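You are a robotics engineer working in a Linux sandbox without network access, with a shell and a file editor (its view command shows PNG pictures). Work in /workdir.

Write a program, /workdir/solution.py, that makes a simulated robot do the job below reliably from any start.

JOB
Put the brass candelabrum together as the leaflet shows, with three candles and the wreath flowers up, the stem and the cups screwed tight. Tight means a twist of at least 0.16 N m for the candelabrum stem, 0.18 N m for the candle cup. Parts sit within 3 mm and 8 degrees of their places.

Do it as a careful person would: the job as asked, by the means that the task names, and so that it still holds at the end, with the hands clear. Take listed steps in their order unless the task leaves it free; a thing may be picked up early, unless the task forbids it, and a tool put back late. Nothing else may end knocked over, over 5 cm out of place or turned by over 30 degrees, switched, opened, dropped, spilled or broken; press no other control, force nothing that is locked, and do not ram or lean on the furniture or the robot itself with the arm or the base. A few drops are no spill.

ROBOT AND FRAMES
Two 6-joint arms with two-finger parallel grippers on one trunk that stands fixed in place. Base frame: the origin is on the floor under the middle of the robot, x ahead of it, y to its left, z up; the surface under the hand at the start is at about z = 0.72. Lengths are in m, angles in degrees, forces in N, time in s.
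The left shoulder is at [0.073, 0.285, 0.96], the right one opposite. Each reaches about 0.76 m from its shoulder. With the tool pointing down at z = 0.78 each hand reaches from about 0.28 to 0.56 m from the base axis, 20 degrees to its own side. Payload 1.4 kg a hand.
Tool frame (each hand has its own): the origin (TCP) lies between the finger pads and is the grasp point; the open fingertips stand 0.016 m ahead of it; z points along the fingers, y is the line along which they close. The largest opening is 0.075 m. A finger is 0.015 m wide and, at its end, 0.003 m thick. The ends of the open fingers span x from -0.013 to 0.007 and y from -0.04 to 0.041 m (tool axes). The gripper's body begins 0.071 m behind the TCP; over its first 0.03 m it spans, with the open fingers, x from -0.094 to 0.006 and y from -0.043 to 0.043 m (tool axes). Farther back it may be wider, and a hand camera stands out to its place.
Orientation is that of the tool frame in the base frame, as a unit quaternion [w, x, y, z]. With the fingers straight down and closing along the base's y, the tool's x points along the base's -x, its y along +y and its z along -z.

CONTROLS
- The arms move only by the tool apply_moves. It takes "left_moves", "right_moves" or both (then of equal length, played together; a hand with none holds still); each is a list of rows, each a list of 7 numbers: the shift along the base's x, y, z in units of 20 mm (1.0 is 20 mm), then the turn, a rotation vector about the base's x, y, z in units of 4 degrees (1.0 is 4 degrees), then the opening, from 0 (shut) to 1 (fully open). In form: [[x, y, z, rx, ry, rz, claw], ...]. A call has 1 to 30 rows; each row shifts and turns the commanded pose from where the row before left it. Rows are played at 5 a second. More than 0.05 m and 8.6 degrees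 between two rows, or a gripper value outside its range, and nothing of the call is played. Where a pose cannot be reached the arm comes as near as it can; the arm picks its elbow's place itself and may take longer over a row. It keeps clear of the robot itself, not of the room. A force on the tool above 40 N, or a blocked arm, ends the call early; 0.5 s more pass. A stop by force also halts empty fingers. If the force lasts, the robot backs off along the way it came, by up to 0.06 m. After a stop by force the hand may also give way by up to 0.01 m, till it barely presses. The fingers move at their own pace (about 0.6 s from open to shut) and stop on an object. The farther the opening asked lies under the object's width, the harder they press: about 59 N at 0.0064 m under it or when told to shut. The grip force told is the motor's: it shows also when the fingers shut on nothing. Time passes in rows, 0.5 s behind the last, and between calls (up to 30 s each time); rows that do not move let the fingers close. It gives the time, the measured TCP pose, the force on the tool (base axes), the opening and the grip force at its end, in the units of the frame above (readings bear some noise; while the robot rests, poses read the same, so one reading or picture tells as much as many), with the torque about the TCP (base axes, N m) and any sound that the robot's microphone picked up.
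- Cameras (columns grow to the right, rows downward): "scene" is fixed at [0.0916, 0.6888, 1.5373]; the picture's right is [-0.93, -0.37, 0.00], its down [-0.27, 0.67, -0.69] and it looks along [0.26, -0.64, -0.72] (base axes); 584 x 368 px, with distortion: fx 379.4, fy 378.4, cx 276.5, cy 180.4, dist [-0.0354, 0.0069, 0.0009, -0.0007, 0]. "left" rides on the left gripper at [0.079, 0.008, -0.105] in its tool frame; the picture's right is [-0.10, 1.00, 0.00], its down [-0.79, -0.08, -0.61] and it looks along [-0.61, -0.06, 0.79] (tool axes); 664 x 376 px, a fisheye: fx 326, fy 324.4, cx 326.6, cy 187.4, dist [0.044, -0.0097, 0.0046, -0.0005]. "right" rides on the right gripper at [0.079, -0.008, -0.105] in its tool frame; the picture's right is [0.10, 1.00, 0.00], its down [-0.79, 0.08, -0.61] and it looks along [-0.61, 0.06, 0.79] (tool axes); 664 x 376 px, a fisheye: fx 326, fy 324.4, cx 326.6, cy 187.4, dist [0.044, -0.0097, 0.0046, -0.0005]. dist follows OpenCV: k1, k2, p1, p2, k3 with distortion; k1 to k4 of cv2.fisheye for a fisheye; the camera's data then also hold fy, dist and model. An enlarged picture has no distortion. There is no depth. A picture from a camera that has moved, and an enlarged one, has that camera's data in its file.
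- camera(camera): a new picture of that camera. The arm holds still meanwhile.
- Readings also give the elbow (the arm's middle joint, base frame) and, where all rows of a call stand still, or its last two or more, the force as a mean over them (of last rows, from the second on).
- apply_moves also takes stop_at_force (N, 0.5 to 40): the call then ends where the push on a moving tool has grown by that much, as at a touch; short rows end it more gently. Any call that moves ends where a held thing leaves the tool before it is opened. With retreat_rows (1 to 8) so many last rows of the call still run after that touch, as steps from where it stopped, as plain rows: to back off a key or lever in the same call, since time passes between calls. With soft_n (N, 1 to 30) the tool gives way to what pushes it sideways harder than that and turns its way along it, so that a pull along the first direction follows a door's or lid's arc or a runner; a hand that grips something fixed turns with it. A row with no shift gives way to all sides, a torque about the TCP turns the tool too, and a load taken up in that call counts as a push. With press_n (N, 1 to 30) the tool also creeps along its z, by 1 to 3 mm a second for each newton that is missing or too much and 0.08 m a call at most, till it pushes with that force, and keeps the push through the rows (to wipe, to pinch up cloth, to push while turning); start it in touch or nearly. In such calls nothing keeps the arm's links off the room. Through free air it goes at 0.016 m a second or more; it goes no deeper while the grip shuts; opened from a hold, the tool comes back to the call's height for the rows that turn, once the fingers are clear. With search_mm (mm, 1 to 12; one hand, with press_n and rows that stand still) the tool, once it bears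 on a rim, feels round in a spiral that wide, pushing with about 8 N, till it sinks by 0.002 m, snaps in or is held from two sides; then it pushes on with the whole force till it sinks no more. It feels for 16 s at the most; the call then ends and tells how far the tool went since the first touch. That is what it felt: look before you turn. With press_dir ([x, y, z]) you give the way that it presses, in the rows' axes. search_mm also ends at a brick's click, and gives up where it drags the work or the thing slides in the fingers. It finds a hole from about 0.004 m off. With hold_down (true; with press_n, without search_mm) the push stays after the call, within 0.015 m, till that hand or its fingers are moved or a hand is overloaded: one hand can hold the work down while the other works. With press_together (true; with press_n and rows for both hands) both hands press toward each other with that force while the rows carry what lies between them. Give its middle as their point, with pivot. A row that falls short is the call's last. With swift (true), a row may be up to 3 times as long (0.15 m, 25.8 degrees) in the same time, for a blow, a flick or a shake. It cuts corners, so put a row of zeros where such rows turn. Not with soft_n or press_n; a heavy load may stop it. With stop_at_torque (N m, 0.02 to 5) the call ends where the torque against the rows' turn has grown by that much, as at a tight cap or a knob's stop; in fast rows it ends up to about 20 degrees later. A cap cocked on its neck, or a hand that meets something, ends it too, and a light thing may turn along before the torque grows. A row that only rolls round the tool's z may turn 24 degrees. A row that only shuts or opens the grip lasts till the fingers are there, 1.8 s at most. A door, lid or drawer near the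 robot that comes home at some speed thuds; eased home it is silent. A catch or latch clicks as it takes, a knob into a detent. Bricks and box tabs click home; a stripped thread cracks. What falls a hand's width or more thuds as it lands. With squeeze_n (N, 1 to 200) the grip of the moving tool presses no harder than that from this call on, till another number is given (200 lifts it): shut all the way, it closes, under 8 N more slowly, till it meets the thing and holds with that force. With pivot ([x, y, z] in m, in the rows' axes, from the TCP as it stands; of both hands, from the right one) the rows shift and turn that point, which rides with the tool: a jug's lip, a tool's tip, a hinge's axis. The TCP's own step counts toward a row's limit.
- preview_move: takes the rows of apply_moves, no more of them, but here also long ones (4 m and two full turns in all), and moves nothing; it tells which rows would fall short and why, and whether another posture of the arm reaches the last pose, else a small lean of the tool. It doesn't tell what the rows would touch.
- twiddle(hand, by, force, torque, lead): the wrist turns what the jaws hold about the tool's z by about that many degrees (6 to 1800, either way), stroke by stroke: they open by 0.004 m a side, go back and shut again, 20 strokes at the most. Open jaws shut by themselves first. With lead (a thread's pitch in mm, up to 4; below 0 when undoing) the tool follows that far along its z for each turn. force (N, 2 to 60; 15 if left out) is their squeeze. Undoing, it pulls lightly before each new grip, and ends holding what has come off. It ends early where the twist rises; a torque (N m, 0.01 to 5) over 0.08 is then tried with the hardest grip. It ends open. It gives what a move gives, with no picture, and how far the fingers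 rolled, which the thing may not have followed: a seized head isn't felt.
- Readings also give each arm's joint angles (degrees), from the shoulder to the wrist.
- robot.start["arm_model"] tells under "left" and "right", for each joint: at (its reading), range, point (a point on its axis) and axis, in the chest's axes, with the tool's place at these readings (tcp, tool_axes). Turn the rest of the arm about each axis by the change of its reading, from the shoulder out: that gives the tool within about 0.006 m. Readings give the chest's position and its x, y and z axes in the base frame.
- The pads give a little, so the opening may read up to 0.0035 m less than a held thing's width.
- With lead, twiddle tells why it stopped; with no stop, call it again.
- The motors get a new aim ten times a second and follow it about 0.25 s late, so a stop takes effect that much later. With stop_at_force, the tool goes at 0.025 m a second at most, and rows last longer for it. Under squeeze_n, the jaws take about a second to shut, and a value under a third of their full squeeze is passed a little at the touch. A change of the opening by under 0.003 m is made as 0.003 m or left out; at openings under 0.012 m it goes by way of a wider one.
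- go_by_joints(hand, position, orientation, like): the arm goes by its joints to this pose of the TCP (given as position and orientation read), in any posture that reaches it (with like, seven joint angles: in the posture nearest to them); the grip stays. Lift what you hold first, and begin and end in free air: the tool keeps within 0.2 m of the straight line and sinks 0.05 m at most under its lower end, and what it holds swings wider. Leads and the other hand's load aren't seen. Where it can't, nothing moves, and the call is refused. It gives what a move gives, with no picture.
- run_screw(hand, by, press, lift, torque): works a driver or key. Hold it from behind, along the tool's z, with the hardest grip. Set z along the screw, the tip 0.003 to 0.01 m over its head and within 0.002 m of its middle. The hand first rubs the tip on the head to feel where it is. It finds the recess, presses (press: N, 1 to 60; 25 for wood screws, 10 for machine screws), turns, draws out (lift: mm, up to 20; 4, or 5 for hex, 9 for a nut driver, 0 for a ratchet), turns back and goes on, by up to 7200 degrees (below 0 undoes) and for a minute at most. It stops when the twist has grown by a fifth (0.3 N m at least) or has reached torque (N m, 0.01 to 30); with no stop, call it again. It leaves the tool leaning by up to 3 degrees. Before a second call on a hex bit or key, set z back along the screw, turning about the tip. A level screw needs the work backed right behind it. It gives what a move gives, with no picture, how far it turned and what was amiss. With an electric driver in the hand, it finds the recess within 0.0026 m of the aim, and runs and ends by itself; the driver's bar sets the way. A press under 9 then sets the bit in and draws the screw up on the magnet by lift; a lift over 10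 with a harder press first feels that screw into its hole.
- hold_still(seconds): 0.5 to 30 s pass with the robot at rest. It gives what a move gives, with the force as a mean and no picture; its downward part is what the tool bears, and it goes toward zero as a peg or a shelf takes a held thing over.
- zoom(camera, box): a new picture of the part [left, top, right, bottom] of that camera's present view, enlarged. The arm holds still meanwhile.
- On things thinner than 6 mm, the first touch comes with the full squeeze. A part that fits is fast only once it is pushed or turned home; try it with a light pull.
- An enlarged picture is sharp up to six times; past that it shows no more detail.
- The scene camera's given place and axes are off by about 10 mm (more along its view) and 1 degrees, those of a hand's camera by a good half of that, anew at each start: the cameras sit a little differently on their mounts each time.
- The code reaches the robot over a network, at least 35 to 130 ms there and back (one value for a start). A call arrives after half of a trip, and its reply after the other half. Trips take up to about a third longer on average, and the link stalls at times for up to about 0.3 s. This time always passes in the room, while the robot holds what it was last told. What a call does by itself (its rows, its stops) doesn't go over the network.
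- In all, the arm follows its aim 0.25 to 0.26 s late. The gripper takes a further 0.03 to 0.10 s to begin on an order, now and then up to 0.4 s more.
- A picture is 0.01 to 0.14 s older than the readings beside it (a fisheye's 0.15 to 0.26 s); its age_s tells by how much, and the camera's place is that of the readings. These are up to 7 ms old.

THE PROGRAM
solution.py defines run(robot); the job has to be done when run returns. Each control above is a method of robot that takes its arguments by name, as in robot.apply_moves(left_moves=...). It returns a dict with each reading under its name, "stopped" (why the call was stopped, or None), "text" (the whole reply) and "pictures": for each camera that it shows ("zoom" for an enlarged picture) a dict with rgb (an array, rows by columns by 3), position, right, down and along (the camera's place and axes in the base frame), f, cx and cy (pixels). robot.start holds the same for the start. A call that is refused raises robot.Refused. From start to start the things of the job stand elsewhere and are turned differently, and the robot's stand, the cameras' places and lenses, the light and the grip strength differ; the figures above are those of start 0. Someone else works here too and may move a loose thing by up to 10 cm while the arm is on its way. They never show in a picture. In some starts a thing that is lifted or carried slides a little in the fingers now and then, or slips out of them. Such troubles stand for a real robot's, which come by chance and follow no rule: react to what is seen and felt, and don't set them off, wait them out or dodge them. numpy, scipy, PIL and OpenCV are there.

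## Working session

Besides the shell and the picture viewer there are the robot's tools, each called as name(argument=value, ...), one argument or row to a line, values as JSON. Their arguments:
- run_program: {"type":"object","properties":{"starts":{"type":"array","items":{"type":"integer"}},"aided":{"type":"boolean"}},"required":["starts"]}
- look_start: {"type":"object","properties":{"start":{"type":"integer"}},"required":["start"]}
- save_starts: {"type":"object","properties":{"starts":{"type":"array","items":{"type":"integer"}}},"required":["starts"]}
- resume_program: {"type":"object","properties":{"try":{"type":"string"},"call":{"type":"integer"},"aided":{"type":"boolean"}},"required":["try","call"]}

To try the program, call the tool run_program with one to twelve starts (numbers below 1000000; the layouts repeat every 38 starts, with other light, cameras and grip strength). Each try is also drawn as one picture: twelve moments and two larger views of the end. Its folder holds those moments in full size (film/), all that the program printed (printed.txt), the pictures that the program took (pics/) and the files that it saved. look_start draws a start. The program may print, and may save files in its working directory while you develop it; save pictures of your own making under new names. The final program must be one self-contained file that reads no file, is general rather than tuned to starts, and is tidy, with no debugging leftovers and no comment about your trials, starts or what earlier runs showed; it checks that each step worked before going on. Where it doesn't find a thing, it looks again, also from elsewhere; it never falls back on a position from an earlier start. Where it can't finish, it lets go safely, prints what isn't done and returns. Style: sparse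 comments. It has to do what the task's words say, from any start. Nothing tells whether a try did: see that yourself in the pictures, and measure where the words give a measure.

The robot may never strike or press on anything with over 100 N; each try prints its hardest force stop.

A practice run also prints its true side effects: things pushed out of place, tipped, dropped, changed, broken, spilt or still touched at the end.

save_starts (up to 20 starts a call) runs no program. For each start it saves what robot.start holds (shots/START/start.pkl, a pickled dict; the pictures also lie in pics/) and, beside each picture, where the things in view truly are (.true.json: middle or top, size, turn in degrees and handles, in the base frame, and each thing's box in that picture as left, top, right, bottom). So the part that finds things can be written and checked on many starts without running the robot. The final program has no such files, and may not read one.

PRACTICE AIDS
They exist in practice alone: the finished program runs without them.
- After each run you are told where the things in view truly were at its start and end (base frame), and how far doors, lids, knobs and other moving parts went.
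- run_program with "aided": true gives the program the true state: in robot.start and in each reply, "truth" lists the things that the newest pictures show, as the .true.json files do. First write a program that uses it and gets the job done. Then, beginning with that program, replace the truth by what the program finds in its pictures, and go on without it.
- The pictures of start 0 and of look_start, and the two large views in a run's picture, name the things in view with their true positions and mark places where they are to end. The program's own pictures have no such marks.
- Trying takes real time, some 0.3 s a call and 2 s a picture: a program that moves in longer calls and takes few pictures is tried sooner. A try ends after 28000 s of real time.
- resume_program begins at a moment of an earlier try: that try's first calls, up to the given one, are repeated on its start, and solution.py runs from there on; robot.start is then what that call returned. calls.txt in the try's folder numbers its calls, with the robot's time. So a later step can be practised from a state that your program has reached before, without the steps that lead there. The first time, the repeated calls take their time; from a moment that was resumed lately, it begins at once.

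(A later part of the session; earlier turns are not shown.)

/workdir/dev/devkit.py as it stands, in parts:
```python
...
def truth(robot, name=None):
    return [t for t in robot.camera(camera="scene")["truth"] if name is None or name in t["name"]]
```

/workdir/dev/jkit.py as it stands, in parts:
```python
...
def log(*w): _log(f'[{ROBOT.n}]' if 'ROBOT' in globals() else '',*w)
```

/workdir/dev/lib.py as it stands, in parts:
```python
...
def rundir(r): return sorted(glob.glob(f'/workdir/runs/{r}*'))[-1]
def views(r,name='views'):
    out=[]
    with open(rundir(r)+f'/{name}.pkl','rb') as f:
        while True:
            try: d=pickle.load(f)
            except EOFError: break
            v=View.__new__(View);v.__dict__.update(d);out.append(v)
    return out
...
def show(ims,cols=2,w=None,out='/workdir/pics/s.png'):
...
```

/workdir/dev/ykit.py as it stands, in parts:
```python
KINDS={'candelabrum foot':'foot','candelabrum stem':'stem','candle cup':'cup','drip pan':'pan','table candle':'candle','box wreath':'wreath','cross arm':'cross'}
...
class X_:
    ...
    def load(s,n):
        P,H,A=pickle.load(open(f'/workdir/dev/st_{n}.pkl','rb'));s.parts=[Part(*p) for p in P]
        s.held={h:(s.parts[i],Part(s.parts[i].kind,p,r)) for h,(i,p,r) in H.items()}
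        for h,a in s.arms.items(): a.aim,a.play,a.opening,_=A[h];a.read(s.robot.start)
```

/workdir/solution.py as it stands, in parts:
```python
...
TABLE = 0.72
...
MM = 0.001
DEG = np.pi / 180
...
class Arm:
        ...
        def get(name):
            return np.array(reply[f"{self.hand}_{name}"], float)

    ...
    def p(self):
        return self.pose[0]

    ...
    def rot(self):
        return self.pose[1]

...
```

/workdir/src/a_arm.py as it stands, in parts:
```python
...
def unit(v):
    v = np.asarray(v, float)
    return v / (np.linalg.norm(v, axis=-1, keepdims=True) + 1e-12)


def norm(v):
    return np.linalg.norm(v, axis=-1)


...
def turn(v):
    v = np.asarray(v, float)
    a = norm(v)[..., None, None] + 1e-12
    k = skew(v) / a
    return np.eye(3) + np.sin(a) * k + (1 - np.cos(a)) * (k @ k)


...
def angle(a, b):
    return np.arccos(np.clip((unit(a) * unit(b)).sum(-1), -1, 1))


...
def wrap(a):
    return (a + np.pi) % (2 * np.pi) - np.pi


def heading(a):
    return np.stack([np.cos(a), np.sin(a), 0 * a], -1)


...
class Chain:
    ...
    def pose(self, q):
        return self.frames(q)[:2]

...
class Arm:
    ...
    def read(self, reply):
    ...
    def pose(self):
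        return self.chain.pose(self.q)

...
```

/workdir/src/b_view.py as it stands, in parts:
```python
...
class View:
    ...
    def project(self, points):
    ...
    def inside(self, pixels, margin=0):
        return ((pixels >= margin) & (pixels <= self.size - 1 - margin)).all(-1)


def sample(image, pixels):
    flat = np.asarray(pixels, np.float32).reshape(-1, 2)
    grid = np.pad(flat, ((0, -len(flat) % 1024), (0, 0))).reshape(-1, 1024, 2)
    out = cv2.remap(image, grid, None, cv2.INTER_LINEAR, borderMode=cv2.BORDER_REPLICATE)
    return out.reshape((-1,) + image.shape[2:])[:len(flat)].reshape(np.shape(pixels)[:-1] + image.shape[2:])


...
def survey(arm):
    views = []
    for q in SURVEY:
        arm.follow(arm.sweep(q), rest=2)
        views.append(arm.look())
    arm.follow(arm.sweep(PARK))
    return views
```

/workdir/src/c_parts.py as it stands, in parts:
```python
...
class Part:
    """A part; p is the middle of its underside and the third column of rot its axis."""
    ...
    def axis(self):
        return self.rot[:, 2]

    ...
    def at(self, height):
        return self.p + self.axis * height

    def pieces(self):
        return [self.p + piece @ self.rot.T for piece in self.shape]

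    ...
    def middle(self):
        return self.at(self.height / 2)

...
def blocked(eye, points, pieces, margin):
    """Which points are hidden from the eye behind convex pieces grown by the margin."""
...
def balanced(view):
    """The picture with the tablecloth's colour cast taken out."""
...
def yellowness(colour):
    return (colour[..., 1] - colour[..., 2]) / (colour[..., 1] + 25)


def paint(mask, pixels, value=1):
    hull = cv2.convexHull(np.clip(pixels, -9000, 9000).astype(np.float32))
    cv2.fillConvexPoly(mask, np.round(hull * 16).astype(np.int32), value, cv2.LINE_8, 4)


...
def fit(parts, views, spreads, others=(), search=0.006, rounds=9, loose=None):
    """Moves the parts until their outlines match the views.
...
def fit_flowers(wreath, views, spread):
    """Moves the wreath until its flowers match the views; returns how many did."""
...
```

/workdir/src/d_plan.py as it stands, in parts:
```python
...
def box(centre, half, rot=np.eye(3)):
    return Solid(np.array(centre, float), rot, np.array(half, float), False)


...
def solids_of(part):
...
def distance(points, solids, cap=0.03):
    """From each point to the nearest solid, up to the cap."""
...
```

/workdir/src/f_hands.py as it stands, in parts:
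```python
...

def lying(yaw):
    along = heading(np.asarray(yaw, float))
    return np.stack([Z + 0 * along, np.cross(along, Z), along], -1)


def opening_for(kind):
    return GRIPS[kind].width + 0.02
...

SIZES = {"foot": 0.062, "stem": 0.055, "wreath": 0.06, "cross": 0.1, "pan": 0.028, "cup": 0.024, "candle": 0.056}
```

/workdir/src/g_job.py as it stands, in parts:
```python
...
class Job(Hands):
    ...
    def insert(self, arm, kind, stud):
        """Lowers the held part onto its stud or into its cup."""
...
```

```bash
cd /workdir; for f in dev/devkit.py dev/jkit.py dev/ykit.py dev/lib.py dev/e19.py dev/e20.py dev/t14.py dev/lay.py dev/build.py dev/last.py; do echo "=== $f"; cat $f; done; ls runs | tail -30
```

```text
=== dev/devkit.py
import sys, pickle, os
np.set_printoptions(precision=4, suppress=True, linewidth=150)
LOGF = open("log.txt", "w", buffering=1)
VIEWF = open("views.pkl", "wb")
def log(*w): print(*w, file=LOGF)
def keep(v, tag=""):
    d = {k: x for k, x in v.__dict__.items() if not k.startswith('_')}; d['tag'] = tag
    pickle.dump(d, VIEWF); VIEWF.flush(); return v
def save_cal(arms, name):
    pickle.dump({h: (a.zero, a.eye, a.eye_rot) for h, a in arms.items()}, open(f"/workdir/dev/cal_{name}.pkl", "wb"))
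def load_cal(arms, name):
    for h, c in pickle.load(open(f"/workdir/dev/cal_{name}.pkl", "rb")).items():
        arms[h].zero, arms[h].eye, arms[h].eye_rot = c
def truth(robot, name=None):
    return [t for t in robot.camera(camera="scene")["truth"] if name is None or name in t["name"]]
=== dev/jkit.py
import io,time
class Counted:
    """wraps the robot; snapshots the job before each call"""
    def __init__(s,robot,n=0):
        s.r,s.n,s.start,s.Refused,s.job=robot,n,robot.start,robot.Refused,None
        s.f=open('states.pkl','wb');s.wall=[];s.last=time.time()
    def snap(s):
        if s.job is None: return
        pickle.dump((s.n,freeze(s.job)),s.f);s.f.flush()
    def __getattr__(s,k):
        def f(**a):
            t0=time.time();s.snap();t=time.time();r=getattr(s.r,k)(**a);s.n+=1;s.wall.append((k,len(a.get('left_moves') or a.get('right_moves') or []),time.time()-t,t0-s.last,r.get('time')));s.last=time.time();return r
        return f
def freeze(job):
    class P(pickle.Pickler):
        def persistent_id(s,o):
            if isinstance(o,Counted) or type(o).__name__=='Robot': return ('robot',)
            if isinstance(o,View): return ('none',)
            if isinstance(o,type) and o.__name__ in globals() and globals()[o.__name__] is o: return ('class',o.__name__)
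            if isinstance(o,np.ndarray) and o.ndim==3 and o.dtype==np.uint8: return ('rgb',o.shape)
            if isinstance(o,list):
                for k,v in SHAPES.items():
                    if o is v: return ('shape',k)
    b=io.BytesIO();P(b).dump(job.__dict__);return b.getvalue()
def thaw(run,n,robot,cls=None):
    import glob
    class U(pickle.Unpickler):
        def persistent_load(s,k): return {'robot':lambda:robot,'none':lambda:None,'class':lambda:globals()[k[1]],'rgb':lambda:np.zeros(k[1],np.uint8),'shape':lambda:SHAPES[k[1]]}[k[0]]()
    with open(sorted(glob.glob(f'/workdir/runs/{run}*'))[-1]+'/states.pkl','rb') as f:
        while True:
            try: m,b=pickle.load(f)
            except EOFError: assert n is None;break
            if m==n: break
    job=(cls or Job).__new__(cls or Job);job.__dict__.update(U(io.BytesIO(b)).load())
    if robot is not None: robot.job=job
    return job
def tell(job,names):
    seen={}
    for c in('left','right'):
        for t in job.arms[0].robot.camera(camera=c).get('truth',[]):
            if any(n in t['name'] for n in names) and norm(np.array(t['centre'][:2])-job.foot.p[:2])<.12: seen[t['name'],tuple(t['centre'])]=t
    for t in seen.values(): log('   TRUE',t['name'],t['centre'],'yaw',t['yaw'],'tilt',t['tilt'],t['foot_top_z'])
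def run(robot):
    import traceback
    global ROBOT
    ROBOT=Counted(robot,globals().get('CALL',0))
    try: main(ROBOT)
    except Exception: log(''.join(traceback.format_exc().splitlines(True)[-9:]))
    ROBOT.snap();W=ROBOT.wall;pickle.dump(W,open('wall.pkl','wb'));log('wall',{k:(sum(w[0]==k for w in W),round(sum(w[2] for w in W if w[0]==k))) for k in{w[0] for w in W}},'rows',sum(w[1] for w in W),'compute',round(sum(w[3] for w in W)))
_log=log
def log(*w): _log(f'[{ROBOT.n}]' if 'ROBOT' in globals() else '',*w)
=== dev/ykit.py
KINDS={'candelabrum foot':'foot','candelabrum stem':'stem','candle cup':'cup','drip pan':'pan','table candle':'candle','box wreath':'wreath','cross arm':'cross'}
def from_truth(T):
    parts,fixed=[],[]
    for t in T:
        c=np.array(t['centre']);k=KINDS.get(t['name']);yaw=t['yaw']*DEG
        if k is None:
            if t['foot_top_z'][1]>.72 and t['foot_top_z'][0]>.7 and max(t['size'])<.6:
                if 'stand' in t['name']:
                    fixed+=[box([*c[:2],.726],[t['size'][0]/2,t['size'][1]/2,.006],turn(Z*yaw)),drum(np.r_[c[:2],.72],np.r_[c[:2],.777],.012)]
                elif 'candelabrum leaf' in t['name']:
                    fixed.append(box(c+[.03,0,0],np.array(t['size'])/2,turn(Z*yaw)))
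                else: fixed.append(box(c,np.array(t['size'])/2,turn(Z*yaw)))
            continue
        if t['tilt']>60: rot=lying(yaw+(np.pi if k=='cup' else 0))
        else: rot=turn(Z*yaw)
        p=Part(k,c,rot);p.p=c-p.axis*{'cross':-.007,'candle':.0575,'wreath':.0105}.get(k,p.height/2);parts.append(p)
    return parts,fixed
class X_:
    def __init__(s,robot,start=1,cal='0.1489'):
        sys.path.insert(0,'/workdir/dev');import lay
        s.robot=robot;s.arms={h:Arm(robot,h) for h in('left','right')};s.L,s.R=s.arms.values();s.L.other,s.R.other=s.R,s.L
        load_cal(s.arms,cal)
        T=lay.truth(start)
        s.parts,s.fixed=from_truth(T)
        for p in s.parts: p.p=p.p+[-.0028,-.0008,0]
        s.fixed.append(box([.7,.1,.85],[.12,.7,.135]));s.held={}
    def one(s,k,i=0): return [p for p in s.parts if p.kind==k][i]
    def solids(s,arm,skip=()):
        return s.fixed+[o for p in s.parts if p not in skip for o in solids_of(p)]+arm_solids(arm.other)
    def skin(s,arm): return hand_skin(arm.gap,s.held.get(arm.hand,(None,None))[1])
    def travel(s,arm,q,rest=1):
        w=route(arm,q,s.solids(arm,[s.held.get(arm.hand,(None,))[0]]),s.skin(arm))
        if w is None: raise Trouble('no route')
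        path=[];q0=arm.q
        for k in w: path+=list(arm.sweep(k,q0));q0=k
        r=arm.follow(path,rest=rest)
        if r: log('STOP',r)
    def view(s,arm,t,rad,bear=(-np.pi,np.pi),el=(.6,1.2),far=(.17,.3),tag=''):
        q,al,c=viewpoints(arm,t,s.solids(arm),s.skin(arm),bear,el,far)
        if not len(q): log('no viewpoint');return None
        s.travel(arm,q[0],2);return keep(arm.zoom(t,rad),tag)
    def settle(s,arm,p,rot,tol=.0004,n=4):
        for i in range(n):
            arm.move(p,rot,rest=2);e=arm.p-p;log('   settle',e*1e3,np.round(turn_of(arm.rot@rot.T)/DEG,2))
            if norm(e)<tol:break
    def grab(s,arm,part):
        p,r=arm.pose;s.held[arm.hand]=(part,Part(part.kind,(part.p-p)@r,r.T@part.rot))
    def carried(s,arm):
        part,h=s.held[arm.hand];p,r=arm.pose;part.p,part.rot=p+r@h.p,r@h.rot;return part
    def save(s,n): pickle.dump(([(p.kind,p.p,p.rot) for p in s.parts],{h:(s.parts.index(a),b.p,b.rot) for h,(a,b) in s.held.items()},{h:(a.aim,a.play,a.opening,a.load) for h,a in s.arms.items()}),open(f'/workdir/dev/st_{n}.pkl','wb'))
    def load(s,n):
        P,H,A=pickle.load(open(f'/workdir/dev/st_{n}.pkl','rb'));s.parts=[Part(*p) for p in P]
        s.held={h:(s.parts[i],Part(s.parts[i].kind,p,r)) for h,(i,p,r) in H.items()}
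        for h,a in s.arms.items(): a.aim,a.play,a.opening,_=A[h];a.read(s.robot.start)
=== dev/lib.py
import glob,pickle,sys,os
for _f in sorted(glob.glob('/workdir/src/*.py')): exec(compile(open(_f).read(),_f,'exec'),globals())
np.set_printoptions(precision=4,suppress=True,linewidth=150)
def rundir(r): return sorted(glob.glob(f'/workdir/runs/{r}*'))[-1]
def views(r,name='views'):
    out=[]
    with open(rundir(r)+f'/{name}.pkl','rb') as f:
        while True:
            try: d=pickle.load(f)
            except EOFError: break
            v=View.__new__(View);v.__dict__.update(d);out.append(v)
    return out
def poly(im,uv,col=(255,0,255),k=1):
    cv2.polylines(im,[np.round(((uv+.5)*k-.5)*16).astype(np.int32)],False,col,1,cv2.LINE_AA,4)
def dots(im,uv,col=(255,0,255),k=1):
    for u in np.reshape(uv,(-1,2)):
        u=np.round((u+.5)*k-.5).astype(int)
        if 0<=u[0]<im.shape[1] and 0<=u[1]<im.shape[0]: im[u[1],u[0]]=col
def show(ims,cols=2,w=None,out='/workdir/pics/s.png'):
    ims=[np.dstack([i]*3) if i.ndim==2 else i for i in ims]
    W=w or max(i.shape[1] for i in ims)
    ims=[cv2.resize(i,(W,int(i.shape[0]*W/i.shape[1])),interpolation=cv2.INTER_AREA if W<i.shape[1] else cv2.INTER_CUBIC) for i in ims]
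    rows=[]
    for k in range(0,len(ims),cols):
        r=ims[k:k+cols];H=max(i.shape[0] for i in r)
        r=np.hstack([np.pad(i,((0,H-i.shape[0]),(0,0),(0,0))) for i in r]);rows.append(np.pad(r,((0,0),(0,W*cols-r.shape[1]),(0,0))))
    cv2.imwrite(out,np.vstack(rows)[...,::-1])
def rect(v,o,u,w,ur,wr,s,grid=5,gamma=1):
    """plane o+a*u+b*w, ranges in mm, s px/mm"""
    a,b=np.meshgrid(np.arange(ur[0],ur[1],1/s),np.arange(wr[1],wr[0],-1/s))
    im=sample(v.rgb,v.project(np.array(o)+MM*(a[...,None]*np.array(u)+b[...,None]*np.array(w))))
    im=(255*(im/255.)**gamma).astype(np.uint8);g=im.copy()
    for k in range(-400,400,grid):
        x=int(round((k-ur[0])*s));y=int(round((wr[1]-k)*s))
        cv2.line(g,(x,0),(x,im.shape[0]),(0,255,255));cv2.line(g,(0,y),(im.shape[1],y),(0,255,255))
    im=cv2.addWeighted(im,.72,g,.28,0)
    for k in range(-400,400,2*grid):
        cv2.putText(im,str(k),(int((k-ur[0])*s)-6,10),0,.35,(255,0,255));cv2.putText(im,str(k),(0,int((wr[1]-k)*s)+4),0,.35,(255,0,255))
    return im
def overlay(v,parts,k=1,fitted=True):
    im=cv2.resize(v.rgb,None,fx=k,fy=k,interpolation=cv2.INTER_CUBIC) if k!=1 else v.rgb.copy()
    p,r=v.p,v.rot
    if fitted and hasattr(v,'fitted'): v.p,v.rot=v.fitted
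    for part in parts:
        P,uv,nn=outline(v,part.pieces(),pitch=3/k);b=blocked(v.p,P,v.hands,.0012)
        dots(im,uv[~b],(255,0,255),k);dots(im,uv[b],(0,255,255),k)
    v.p,v.rot=p,r
    return im
def rehand(V):
    for v in V:
        if not hasattr(v,'hands'): v.hands=hand_pieces(v.tcp,v.tool,v.gap,True)
    return V
=== dev/e19.py
def main(robot):
    job=Job(robot);arms={a.hand:a for a in job.arms}
    for a in job.arms: a.follow(a.sweep(PARK))
    views={a.hand:survey(a) for a in job.arms[::-1]}
    hidden={h:own_fingers(v) for h,v in views.items()}
    V=views['left']+views['right']
    pts=calibrate(arms,V,hidden)
    for v in V: keep(v,'survey')
    pickle.dump(dict(points=pts,hidden=hidden,cal={h:(a.zero,a.eye,a.eye_rot) for h,a in arms.items()}),open('survey.pkl','wb'))
    robot.job=job
=== dev/e20.py
CALL=229
def main(robot):
    job=thaw('044',CALL,robot)
    for kind,stud in [('cup',0),('cup',1),('cup',-1),('candle',1),('candle',-1),('candle',0)]:
        job.install(kind,stud);tell(job,[kind,'foot','cross']);log('== done',kind,stud)
=== dev/t14.py
exec(open('dev/lib.py').read())
r=sys.argv[1];V=views(r);S=pickle.load(open(rundir(r)+'/survey.pkl','rb'))
xs,ys=np.arange(.14,.80,.002),np.arange(.70,-.60,-.002)
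ims=[]
for h in(.003,.014,.066):
    G=np.stack([*np.meshgrid(xs[::-1],ys,indexing='ij'),np.full((len(xs),len(ys)),TABLE+h)],-1)
    C=[];W=[]
    for v in V:
        uv=v.project(G);w=v.inside(uv,2)&(sample(cv2.dilate(S['hidden'][v.hand].astype(np.uint8),np.ones((7,7),np.uint8)),uv)==0)
        d=norm(G-v.p);w&=(d<.6)&((v.p[2]-G[...,2])/d>.35)
        c=sample(balanced(v),uv);c[~w]=np.nan;C.append(c);W.append(w)
    C=np.array(C);m=np.nan_to_num(np.nanmedian(C,0));n=np.sum(W,0)
    if h<.01: ims.append(np.clip(m,0,255).astype(np.uint8));ims.append(np.clip(n*14,0,255).astype(np.uint8))
    else: ims.append((255*np.nansum(yellowness(C)>.25,0)/np.maximum(n,1)).astype(np.uint8))
im=ims[1]=np.dstack([ims[1]]*3)
P=S['points'];P=P[P[:,2]>.7]
for p in P: cv2.circle(im,(int((.7-p[1])/.002),int((.8-p[0])/.002)),1,(255,0,0) if p[2]>.85 else (0,255,0) if p[2]>.76 else (0,0,255),-1)
show(ims,2,800)
=== dev/lay.py
import json,pickle,numpy as np
def truth(s):
    out=[]
    for c in ['scene','left','right']:
        for t in json.load(open(f'/workdir/shots/{s}/pics/000_{c}.true.json'))['things']:
            if not any(o['name']==t['name'] and np.allclose(o['centre'],t['centre'],atol=2e-3) for o in out): out.append(t)
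    return out
if __name__=='__main__':
  for s in range(40):
    T=truth(s)
    d=pickle.load(open(f'/workdir/shots/{s}/start.pkl','rb'))
    print('==',s,'scene',d['pictures']['scene']['position'],d['pictures']['scene']['rgb'].shape,round(d['pictures']['scene']['f']), 'L',d['left_position'],'R',d['right_position'])
    if s<6:
      for t in sorted(T,key=lambda t:t['name']):
        print('   ',t['name'],t['centre'],t['size'],t['yaw'],t['tilt'],t['foot_top_z'],{k:v for k,v in t.items() if k not in ('name','centre','size','yaw','tilt','foot_top_z','box')})
=== dev/build.py
import sys,glob
src=''.join(open(f).read() for f in sorted(glob.glob('/workdir/src/*.py')))
if len(sys.argv)>1:
    src+='\n\n'+open('/workdir/dev/devkit.py').read()
    for f in sys.argv[1:]:
        if f!='dev': src+='\n\n'+open(f).read()
open('/workdir/solution.py','w').write(src)
compile(src,'solution.py','exec')
=== dev/last.py
exec(open('/workdir/dev/lib.py').read())
d=sorted(glob.glob('/workdir/runs/*'))[-1];r=os.path.basename(d)[:3];print(d,open(d+'/calls.txt').read().splitlines()[-1])
print('\n'.join(l[:400] for l in open(d+'/log.txt').read().splitlines()))
V=views(r);print([v.tag for v in V])
if V: show([v.rgb for v in V[-int(sys.argv[1]) if len(sys.argv)>1 else -8:]],4,400)
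027_start1
028_start1
029_start1
030_start1
031_start1
032_start1
033_start1
034_start1
034_start2
034_start3
035_start1
036_start1
037_start1
038_start1
039_start1
040_start1
041_start1
042_start0
042_start2
042_start4
042_start6
042_start7
042_start8
043_start1
044_start1
045_start1
046_start1
047_start1
048_start1
049_start1
```

```bash
cd /workdir && time python3 dev/t14.py 042_start4 && python3 -c "
import sys;sys.path.insert(0,'dev');import lay
for t in sorted(lay.truth(4),key=lambda t:t['name']): print(t['name'],t['centre'],t['size'],t['yaw'],t['tilt'],t['foot_top_z'])
"; ls runs/042_start4
```

```text
box wreath [0.27, 0.301, 0.73] [0.12, 0.12, 0.021] -139.0 0 [0.72, 0.741]
candelabrum foot [0.446, 0.209, 0.738] [0.124, 0.124, 0.036] -5.0 0 [0.72, 0.756]
candelabrum leaflet [0.659, 0.312, 0.853] [0.42, 0.193, 0.265] -89.0 0 [0.72, 0.985]
candelabrum stem [0.303, 0.134, 0.734] [0.029, 0.029, 0.104] -140.0 90 [0.72, 0.749]
candle block [0.47, -0.096, 0.733] [0.21, 0.05, 0.026] -92.0 0 [0.72, 0.746]
candle cup [0.389, -0.242, 0.734] [0.029, 0.029, 0.036] -175.0 90 [0.72, 0.749]
candle cup [0.251, 0.022, 0.734] [0.029, 0.029, 0.036] 42.0 90 [0.72, 0.749]
candle cup [0.24, -0.28, 0.734] [0.029, 0.029, 0.036] 166.0 90 [0.72, 0.749]
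cross arm [0.363, 0.497, 0.771] [0.198, 0.026, 0.062] -8.0 0 [0.74, 0.802]
drip pan [0.278, -0.124, 0.731] [0.054, 0.051, 0.012] 62.0 22 [0.712, 0.75]
drip pan [0.404, -0.362, 0.726] [0.054, 0.051, 0.012] 140.0 0 [0.72, 0.732]
drip pan [0.29, -0.349, 0.726] [0.054, 0.051, 0.012] 112.0 0 [0.72, 0.732]
drip pan board [0.31, -0.195, 0.731] [0.23, 0.05, 0.022] -90.0 0 [0.72, 0.742]
table candle [0.473, -0.021, 0.783] [0.022, 0.022, 0.115] -92.0 0 [0.726, 0.841]
table candle [0.47, -0.096, 0.783] [0.022, 0.022, 0.115] -92.0 0 [0.726, 0.841]
table candle [0.468, -0.171, 0.783] [0.022, 0.022, 0.115] -92.0 0 [0.726, 0.841]
calls.txt
film
film.png
log.txt
pics
printed.txt
solution.py
states.pkl
survey.pkl
views.pkl
wall.pkl/workdir/dev/t14.py:12: RuntimeWarning: All-NaN slice encountered
  C=np.array(C);m=np.nan_to_num(np.nanmedian(C,0));n=np.sum(W,0)

real	0m6.113s
user	0m5.093s
sys	0m1.079s
```

View /workdir/pics/s.png

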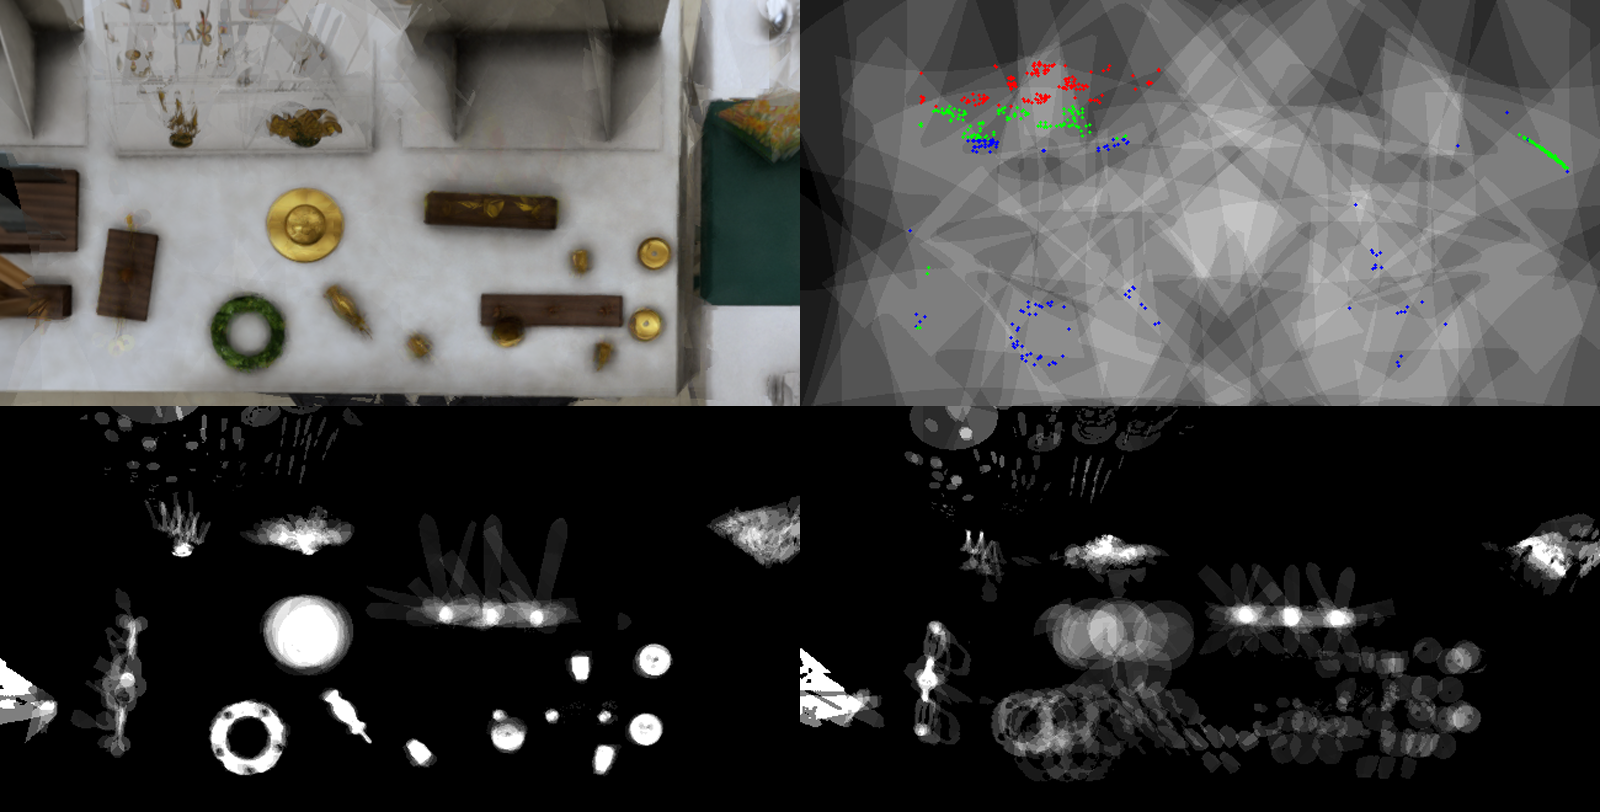

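```bash
cd /workdir && cat > dev/t20.py <<'E'
exec(open('dev/lib.py').read())
import warnings;warnings.simplefilter('ignore')
xs,ys=np.arange(.12,.76,.003),np.arange(.70,-.62,-.003)
ims=[]
for r in ['042_start%d'%k for k in (0,2,6,7,8,4)]:
    V=views(r);S=pickle.load(open(rundir(r)+'/survey.pkl','rb'))
    G=np.stack([*np.meshgrid(xs[::-1],ys,indexing='ij'),np.full((len(xs),len(ys)),TABLE)],-1)
    C=[]
    for v in V:
        uv=v.project(G);w=v.inside(uv,2)&(sample(cv2.dilate(S['hidden'][v.hand].astype(np.uint8),np.ones((7,7),np.uint8)),uv)==0)
        d=norm(G-v.p);w&=(d<.6)&((v.p[2]-G[...,2])/d>.35)
        c=sample(balanced(v),uv);c[~w]=np.nan;C.append(c)
    m=np.nan_to_num(np.nanmedian(C,0));ims.append(np.clip(m,0,255).astype(np.uint8))
show(ims,2,760)
E
python3 dev/t20.py; python3 - <<'E'
import sys;sys.path.insert(0,'/workdir/dev');import lay,collections
c=collections.defaultdict(list)
for s in range(38):
    for t in lay.truth(s): c[t['name']].append((t['tilt'],t['foot_top_z'][0]))
for k,v in c.items(): print(k,len(v),sorted(collections.Counter(v).items())[:14])
E
```

```text
candelabrum foot 38 [((0, 0.72), 38)]
box wreath 38 [((0, 0.72), 38)]
cross arm 38 [((0, 0.74), 38)]
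drip pan 114 [((0, 0.72), 96), ((0, 0.728), 4), ((8, 0.717), 2), ((9, 0.717), 1), ((10, 0.716), 1), ((12, 0.716), 1), ((14, 0.715), 1), ((14, 0.721), 1), ((19, 0.713), 1), ((20, 0.712), 1), ((22, 0.712), 3), ((22, 0.713), 1), ((24, 0.711), 1)]
table candle 114 [((0, 0.726), 114)]
candelabrum stem 38 [((90, 0.72), 38)]
candle cup 114 [((90, 0.72), 114)]
drip pan board 34 [((0, 0.72), 34)]
candle block 32 [((0, 0.72), 32)]
rattle leaflet 11 [((0, 0.72), 11)]
branch stand 17 [((0, 0.72), 17)]
candelabrum leaflet 3 [((0, 0.72), 3)]
fork 7 [((0, 0.76), 7)]
soup plate 4 [((0, 0.764), 4)]
glass charger plate 3 [((0, 0.76), 3)]
grooved post 2 [((0, 0.726), 2)]
side pane 1 [((2, 0.726), 1)]
```

View /workdir/pics/s.png

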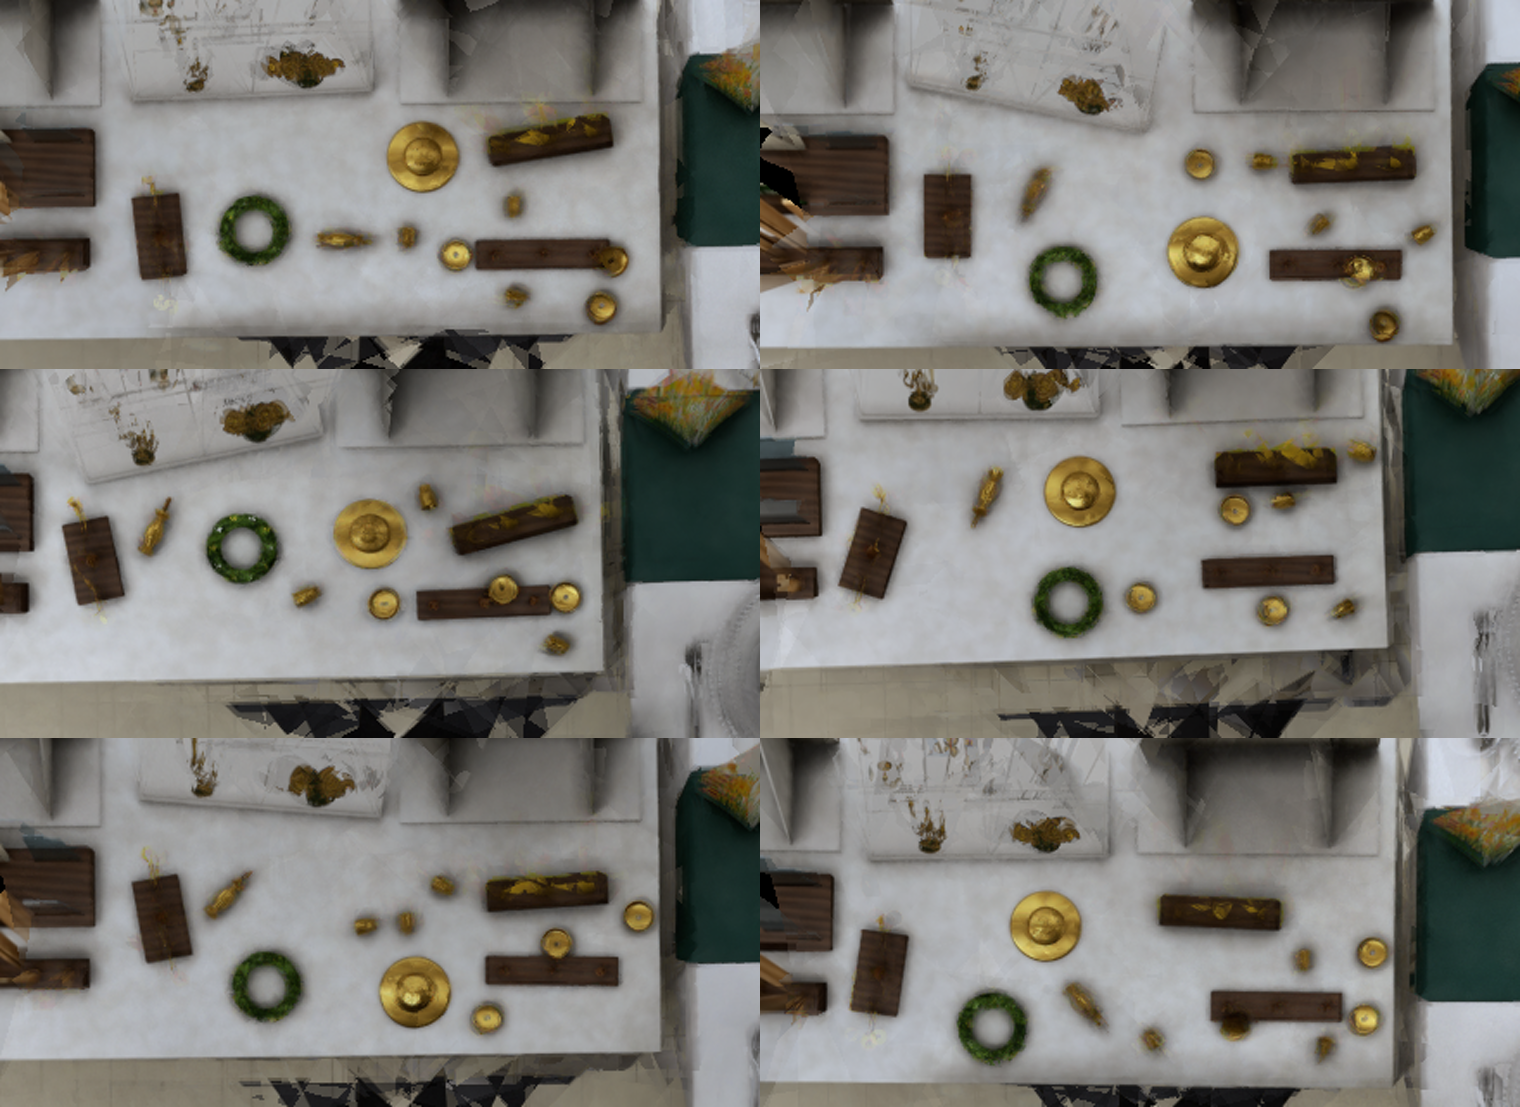

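```bash
cd /workdir && cat > src/e_find.py <<'E'


# ---------------------------------------------------------------- finding the things

CELL = 0.002
GRID = np.stack(np.meshgrid(np.arange(0.11, 0.76, CELL), np.arange(-0.62, 0.7, CELL), TABLE, indexing="ij"), -1)[:, :, 0]
GOLD, GREEN, WOOD, CLOTH = range(4)
COUNTS = {"foot": 1, "wreath": 1, "cross": 1, "stem": 1, "candle": 3, "pan": 3, "cup": 3}
SIZES = {"foot": 0.062, "stem": 0.055, "wreath": 0.06, "cross": 0.1, "pan": 0.028, "cup": 0.024, "candle": 0.056}
LYING_HEIGHT = {"stem": 0.0142, "cup": 0.014, "candle": 0.011}
# kind, whether it lies, height of its underside or axis, the slices (mm) that show it, step of the turns tried
POSES = [("foot", False, 0.0, (5,), 360), ("wreath", False, 0.0, (14,), 360), ("cross", False, 0.058, (26, 48, 68), 4),
         ("stem", True, LYING_HEIGHT["stem"], (14,), 8), ("stem", False, 0.0, (14, 48, 68), 360),
         ("candle", False, 0.006, (48, 95), 360), ("candle", True, LYING_HEIGHT["candle"], (14,), 8),
         ("pan", False, 0.0, (8,), 360), ("cup", True, LYING_HEIGHT["cup"], (14,), 15), ("cup", False, 0.0, (14, 26), 360)]


def lying(yaw):
    along = heading(np.asarray(yaw, float))
    return np.stack([Z + 0 * along, np.cross(along, Z), along], -1)


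def flipped(part):
    """The part turned end for end."""
    return Part(part.kind, part.at(part.height), part.rot * [1, -1, -1])


def footprint(pieces, corner=GRID[0, 0], size=GRID.shape[:2]):
    mask = np.zeros(size, np.uint8)
    for piece in pieces:
        paint(mask, (piece - corner)[:, 1::-1] / CELL)
    return mask > 0


class Scan:
    """Level slices above the table: in each cell the share of the views that show gold, green, wood or cloth."""

    def __init__(self, views, hidden, screens=()):
        self.views, self.layers, self.slices = views, [], {}
        for v in views:
            image = balanced(v)
            red, green, blue = np.moveaxis(image, -1, 0)
            white, yellow = np.percentile(blue[::4, ::4], 80), yellowness(image)
            leaf = (green > 1.1 * red) & (yellow > 0.15)
            wood = (red > 1.13 * green) & (yellow < 0.25) & (green < 0.6 * white)
            covered = hidden[v.hand].astype(np.uint8)
            for piece in screens:
                if ((piece - v.p) @ v.rot[:, 2]).min() > 0.03:
                    paint(covered, v.project(piece))
            seen = cv2.dilate(covered, np.ones((7, 7), np.uint8)) == 0
            seen[[0, -1]] = seen[:, [0, -1]] = False
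            colours = np.stack([(yellow > 0.25) & ~leaf, leaf, wood, (np.abs(yellow) < 0.07) & (blue > 0.5 * white)], -1)
            self.layers.append(((colours & seen[..., None]).astype(np.uint8) * 255, seen.astype(np.uint8) * 255))

    def slice(self, mm):
        if mm not in self.slices:
            total, count = np.zeros(GRID.shape[:2] + (4,), np.float32), np.zeros(GRID.shape[:2], np.float32)
            for v, (colours, seen) in zip(self.views, self.layers):
                points = GRID + Z * mm * MM
                far = norm(points - v.p)
                near = (far < 0.6) & (v.p[2] - points[..., 2] > 0.35 * far)
                pixels = v.project(points[near])
                total[near] += sample(colours, pixels)
                count[near] += sample(seen, pixels)
            self.slices[mm] = total / np.maximum(count, 500)[..., None]
        return self.slices[mm]

    def guesses(self, kind, flat, height, levels, step):
        """The places where the slices look most like a part at rest, each with its likeness."""
        n = int(SIZES[kind] / CELL) + 8
        yaws = np.arange(0, 180 if kind == "cross" or (kind, flat) == ("candle", True) else 360, step) * DEG
        models = [Part(kind, Z * height, lying(yaw) if flat else turn(Z * yaw)) for yaw in yaws]
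        likeness = np.zeros((len(yaws),) + GRID.shape[:2], np.float32)
        for model, score in zip(models, likeness):
            model.p[:2] -= model.middle[:2]
            for mm in levels:
                cut = [piece for piece in model.pieces() if piece[:, 2].min() <= mm * MM <= piece[:, 2].max()]
                inside = footprint(cut, -np.full(3, n * CELL), (2 * n + 1,) * 2)
                away = ndimage.distance_transform_edt(~inside)
                band = (away > 1.5) & (away < 4.5)
                image = np.ascontiguousarray(self.slice(mm)[..., GREEN if kind == "wreath" else GOLD])
                score += cv2.filter2D(image, -1, np.float32(inside / inside.sum() - band / band.sum())) / len(levels)
        best = likeness.max(0)
        for i, j in np.argwhere((best == ndimage.maximum_filter(best, 15)) & (best > 0.25)):
            model = models[likeness[:, i, j].argmax()]
            yield best[i, j], Part(kind, GRID[i, j] + model.p, model.rot)

    def nearest(self, part, n=6):
        def cost(v):
            pixel = v.project(part.middle)
            hidden = not v.inside(pixel, 15) or blocked(v.p, part.middle[None], v.hands, 0.002)[0]
            return norm(v.p - part.middle) + 0.15 * (1 - unit(v.p - part.middle)[2]) + hidden
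        return sorted(self.views, key=cost)[:n]

    def check(self, guess, others):
        """The pose near a guess that fits the views best, and how well it does."""
        views = self.nearest(guess)
        others = [other for other in others if norm(other.middle - guess.middle) < 0.16]
        if guess.kind == "wreath":
            fit_flowers(guess, views, [0.004, 0.004, 4e-4, 0.004, 0.004])
            return 0.8, guess
        trials = [guess, flipped(guess)] if guess.kind in ("cup", "pan") or (guess.kind, guess.axis[2] < 0.5) == ("candle", True) else [guess]
        lean = 0.2 if guess.kind == "pan" else 0.004
        yaw = 0.2 if guess.kind == "cross" or guess.axis[2] < 0.5 else 1e-3
        spread = [0.005, 0.005, 0.004, lean, lean, yaw]
        scores = [fit([trial], views, [spread], others, search=0.005, rounds=7)[0][0] for trial in trials]
        log("   check", guess.kind, np.round(scores, 2), trials[np.argmax(scores)].middle)
        return max(scores), trials[np.argmax(scores)]

    def parts(self, wanted, known=()):
        """Up to so many loose parts of each kind."""
        found = []
        guesses = [pair for pose in POSES if wanted[pose[0]] for pair in self.guesses(*pose)]
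        for likeness, guess in sorted(guesses, key=lambda pair: -pair[0] - 3 * SIZES[pair[1].kind]):
            solids = [solid for part in (*found, *known) for solid in solids_of(part)]
            if sum(part.kind == guess.kind for part in found) < wanted[guess.kind] and distance(guess.middle, solids) > 0.004:
                score, part = self.check(guess, [*found, *known])
                log("  guess", guess.kind, round(float(likeness), 2), round(score, 2))
                if score > 0.3 and likeness + score > 0.95:
                    found.append(part)
        return found

    def near_edge(self):
        """How far ahead the table begins, to the right and to the left."""
        cloth = self.slice(0)[..., CLOTH]
        rows = [cloth[:, np.abs(GRID[0, :, 1] - y) < 0.15].mean(1) for y in (-0.27, 0.27)]
        return [GRID[4 + (row[8:] - row[:-8])[:130].argmax(), 0, 0] for row in rows]

    def fixtures(self, parts):
        """Solids for the wooden holders and for whatever else stands on the table."""
        solids = []
        own = ndimage.binary_dilation(footprint([piece for part in parts for piece in part.pieces()]), iterations=4)
        wood = ndimage.binary_opening(self.slice(8)[..., WOOD] + self.slice(8)[..., GOLD] * ~own > 0.6, iterations=3)
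        for cells in patches(wood, 200):
            slab = box_around(cells, 0.13)
            on_it = [part.kind for part in parts if distance(part.p, [slab]) < -0.008]
            height = 0.026 if "candle" in on_it else 0.012 if "cross" in on_it else 0.008 if slab.centre[1] < 0.3 else 0.13
            solids.append(box_around(cells, height))
        return solids


def patches(mask, least):
    labels, count = ndimage.label(mask)
    return [cells for cells in (GRID[labels == k] for k in range(1, count + 1)) if len(cells) >= least]


def box_around(cells, height):
    centre, size, yaw = cv2.minAreaRect(np.float32(cells[:, :2]))
    return box([*centre, TABLE + height / 2], np.r_[np.add(size, CELL), height] / 2, turn(Z * yaw * DEG))
E
python3 - <<'E'
import re
p='/workdir/src/f_hands.py';s=open(p).read()
s=s.replace('''def lying(yaw):
    along = heading(np.asarray(yaw, float))
    return np.stack([Z + 0 * along, np.cross(along, Z), along], -1)


''','')
s=s.replace('''

SIZES = {"foot": 0.062, "stem": 0.055, "wreath": 0.06, "cross": 0.1, "pan": 0.028, "cup": 0.024, "candle": 0.056}
''','')
open(p,'w').write(s)
E
cat > dev/t21.py <<'E'
exec(open('dev/lib.py').read());exec(open('dev/ykit.py').read())
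import time;sys.path.insert(0,'dev');import lay
def compare(parts,start):
    T=[t for t in lay.truth(start%38) if t['name'] in KINDS]
    for t in sorted(T,key=lambda t:t['name']):
        k=KINDS[t['name']];c=np.array(t['centre'])
        P=[p for p in parts if p.kind==k]
        mid=lambda p:p.at({'cross':-.007,'candle':.0575,'wreath':.0105}.get(k,p.height/2))
        if not P: print('   MISSING',k,c);continue
        p=min(P,key=lambda p:norm(mid(p)-c))
        yaw=np.arctan2(*p.axis[1::-1])/DEG+(180 if k=='cup' else 0) if t['tilt']>60 else np.arctan2(*p.rot[1::-1,0])/DEG
        print('   ',k,np.round((mid(p)-c)*1e3,1),'tilt',round(angle(p.axis,Z)/DEG),t['tilt'],'dyaw',round(wrap((yaw-t['yaw'])*DEG*(1+(k=='cross')))/DEG) if t['tilt']>60 or k=='cross' else '')
if __name__=='__main__':
  for r in sys.argv[1:]:
    V=views(r);S=pickle.load(open(rundir(r)+'/survey.pkl','rb'));t=time.time()
    sc=Scan(V,S['hidden']);parts=sc.parts(COUNTS);print(r,time.time()-t,sc.near_edge())
    compare(parts,int(r.split('start')[1]))
E
python3 dev/t21.py 042_start4
```

```text
   check foot [0.88] [0.4329 0.2051 0.7333]
  guess foot 0.87 0.88
   check stem [0.8] [0.2905 0.1309 0.7341]
  guess stem 0.81 0.8
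   check pan [0.7  0.75] [ 0.2709 -0.3484  0.7325]
  guess pan 0.88 0.75
   check pan [0.69 0.78] [ 0.3859 -0.3617  0.7324]
  guess pan 0.87 0.78
   check cup [0.84 0.48] [ 0.3727 -0.2428  0.7327]
  guess cup 0.83 0.84
  guess wreath 0.72 0.8
   check cross [0.6] [0.3533 0.4936 0.7878]
  guess cross 0.6 0.6
   check cup [0.77 0.46] [ 0.2244 -0.2795  0.7366]
  guess cup 0.82 0.77
   check cup [0.8  0.52] [0.2379 0.0209 0.7363]
  guess cup 0.8 0.8
   check candle [0.77] [ 0.4535 -0.172   0.7851]
  guess candle 0.52 0.77
   check candle [0.82] [ 0.4566 -0.0975  0.787 ]
  guess candle 0.52 0.82
   check candle [0.79] [ 0.46   -0.0235  0.7839]
  guess candle 0.49 0.79
   check pan [0.75 0.76] [ 0.2597 -0.1242  0.7398]
  guess pan 0.55 0.76
042_start4 11.217233180999756 [np.float64(0.15600000000000003), np.float64(0.16400000000000003)]
    wreath [-11.1  -3.3   0.5] tilt 0 0 dyaw 
    foot [-13.1  -3.9  -4.7] tilt 0 0 dyaw 
    stem [-12.5  -3.1   0.1] tilt 90 90 dyaw 0
    cup [-16.3  -0.8  -1.3] tilt 90 90 dyaw 0
    cup [-13.1  -1.1   2.3] tilt 90 90 dyaw -1
    cup [-15.6   0.5   2.6] tilt 90 90 dyaw -1
    cross [-9.9 -3.4 -0.2] tilt 0 0 dyaw 0
    pan [-18.3  -0.2   8.8] tilt 153 22 dyaw 
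    pan [-18.1   0.3   6.4] tilt 173 0 dyaw 
    pan [-19.1   0.6   6.5] tilt 172 0 dyaw 
    candle [-13.   -2.5   3.9] tilt 1 0 dyaw 
    candle [-13.4  -1.5   7. ] tilt 0 0 dyaw 
    candle [-14.5  -1.    5.1] tilt 0 0 dyaw 
```

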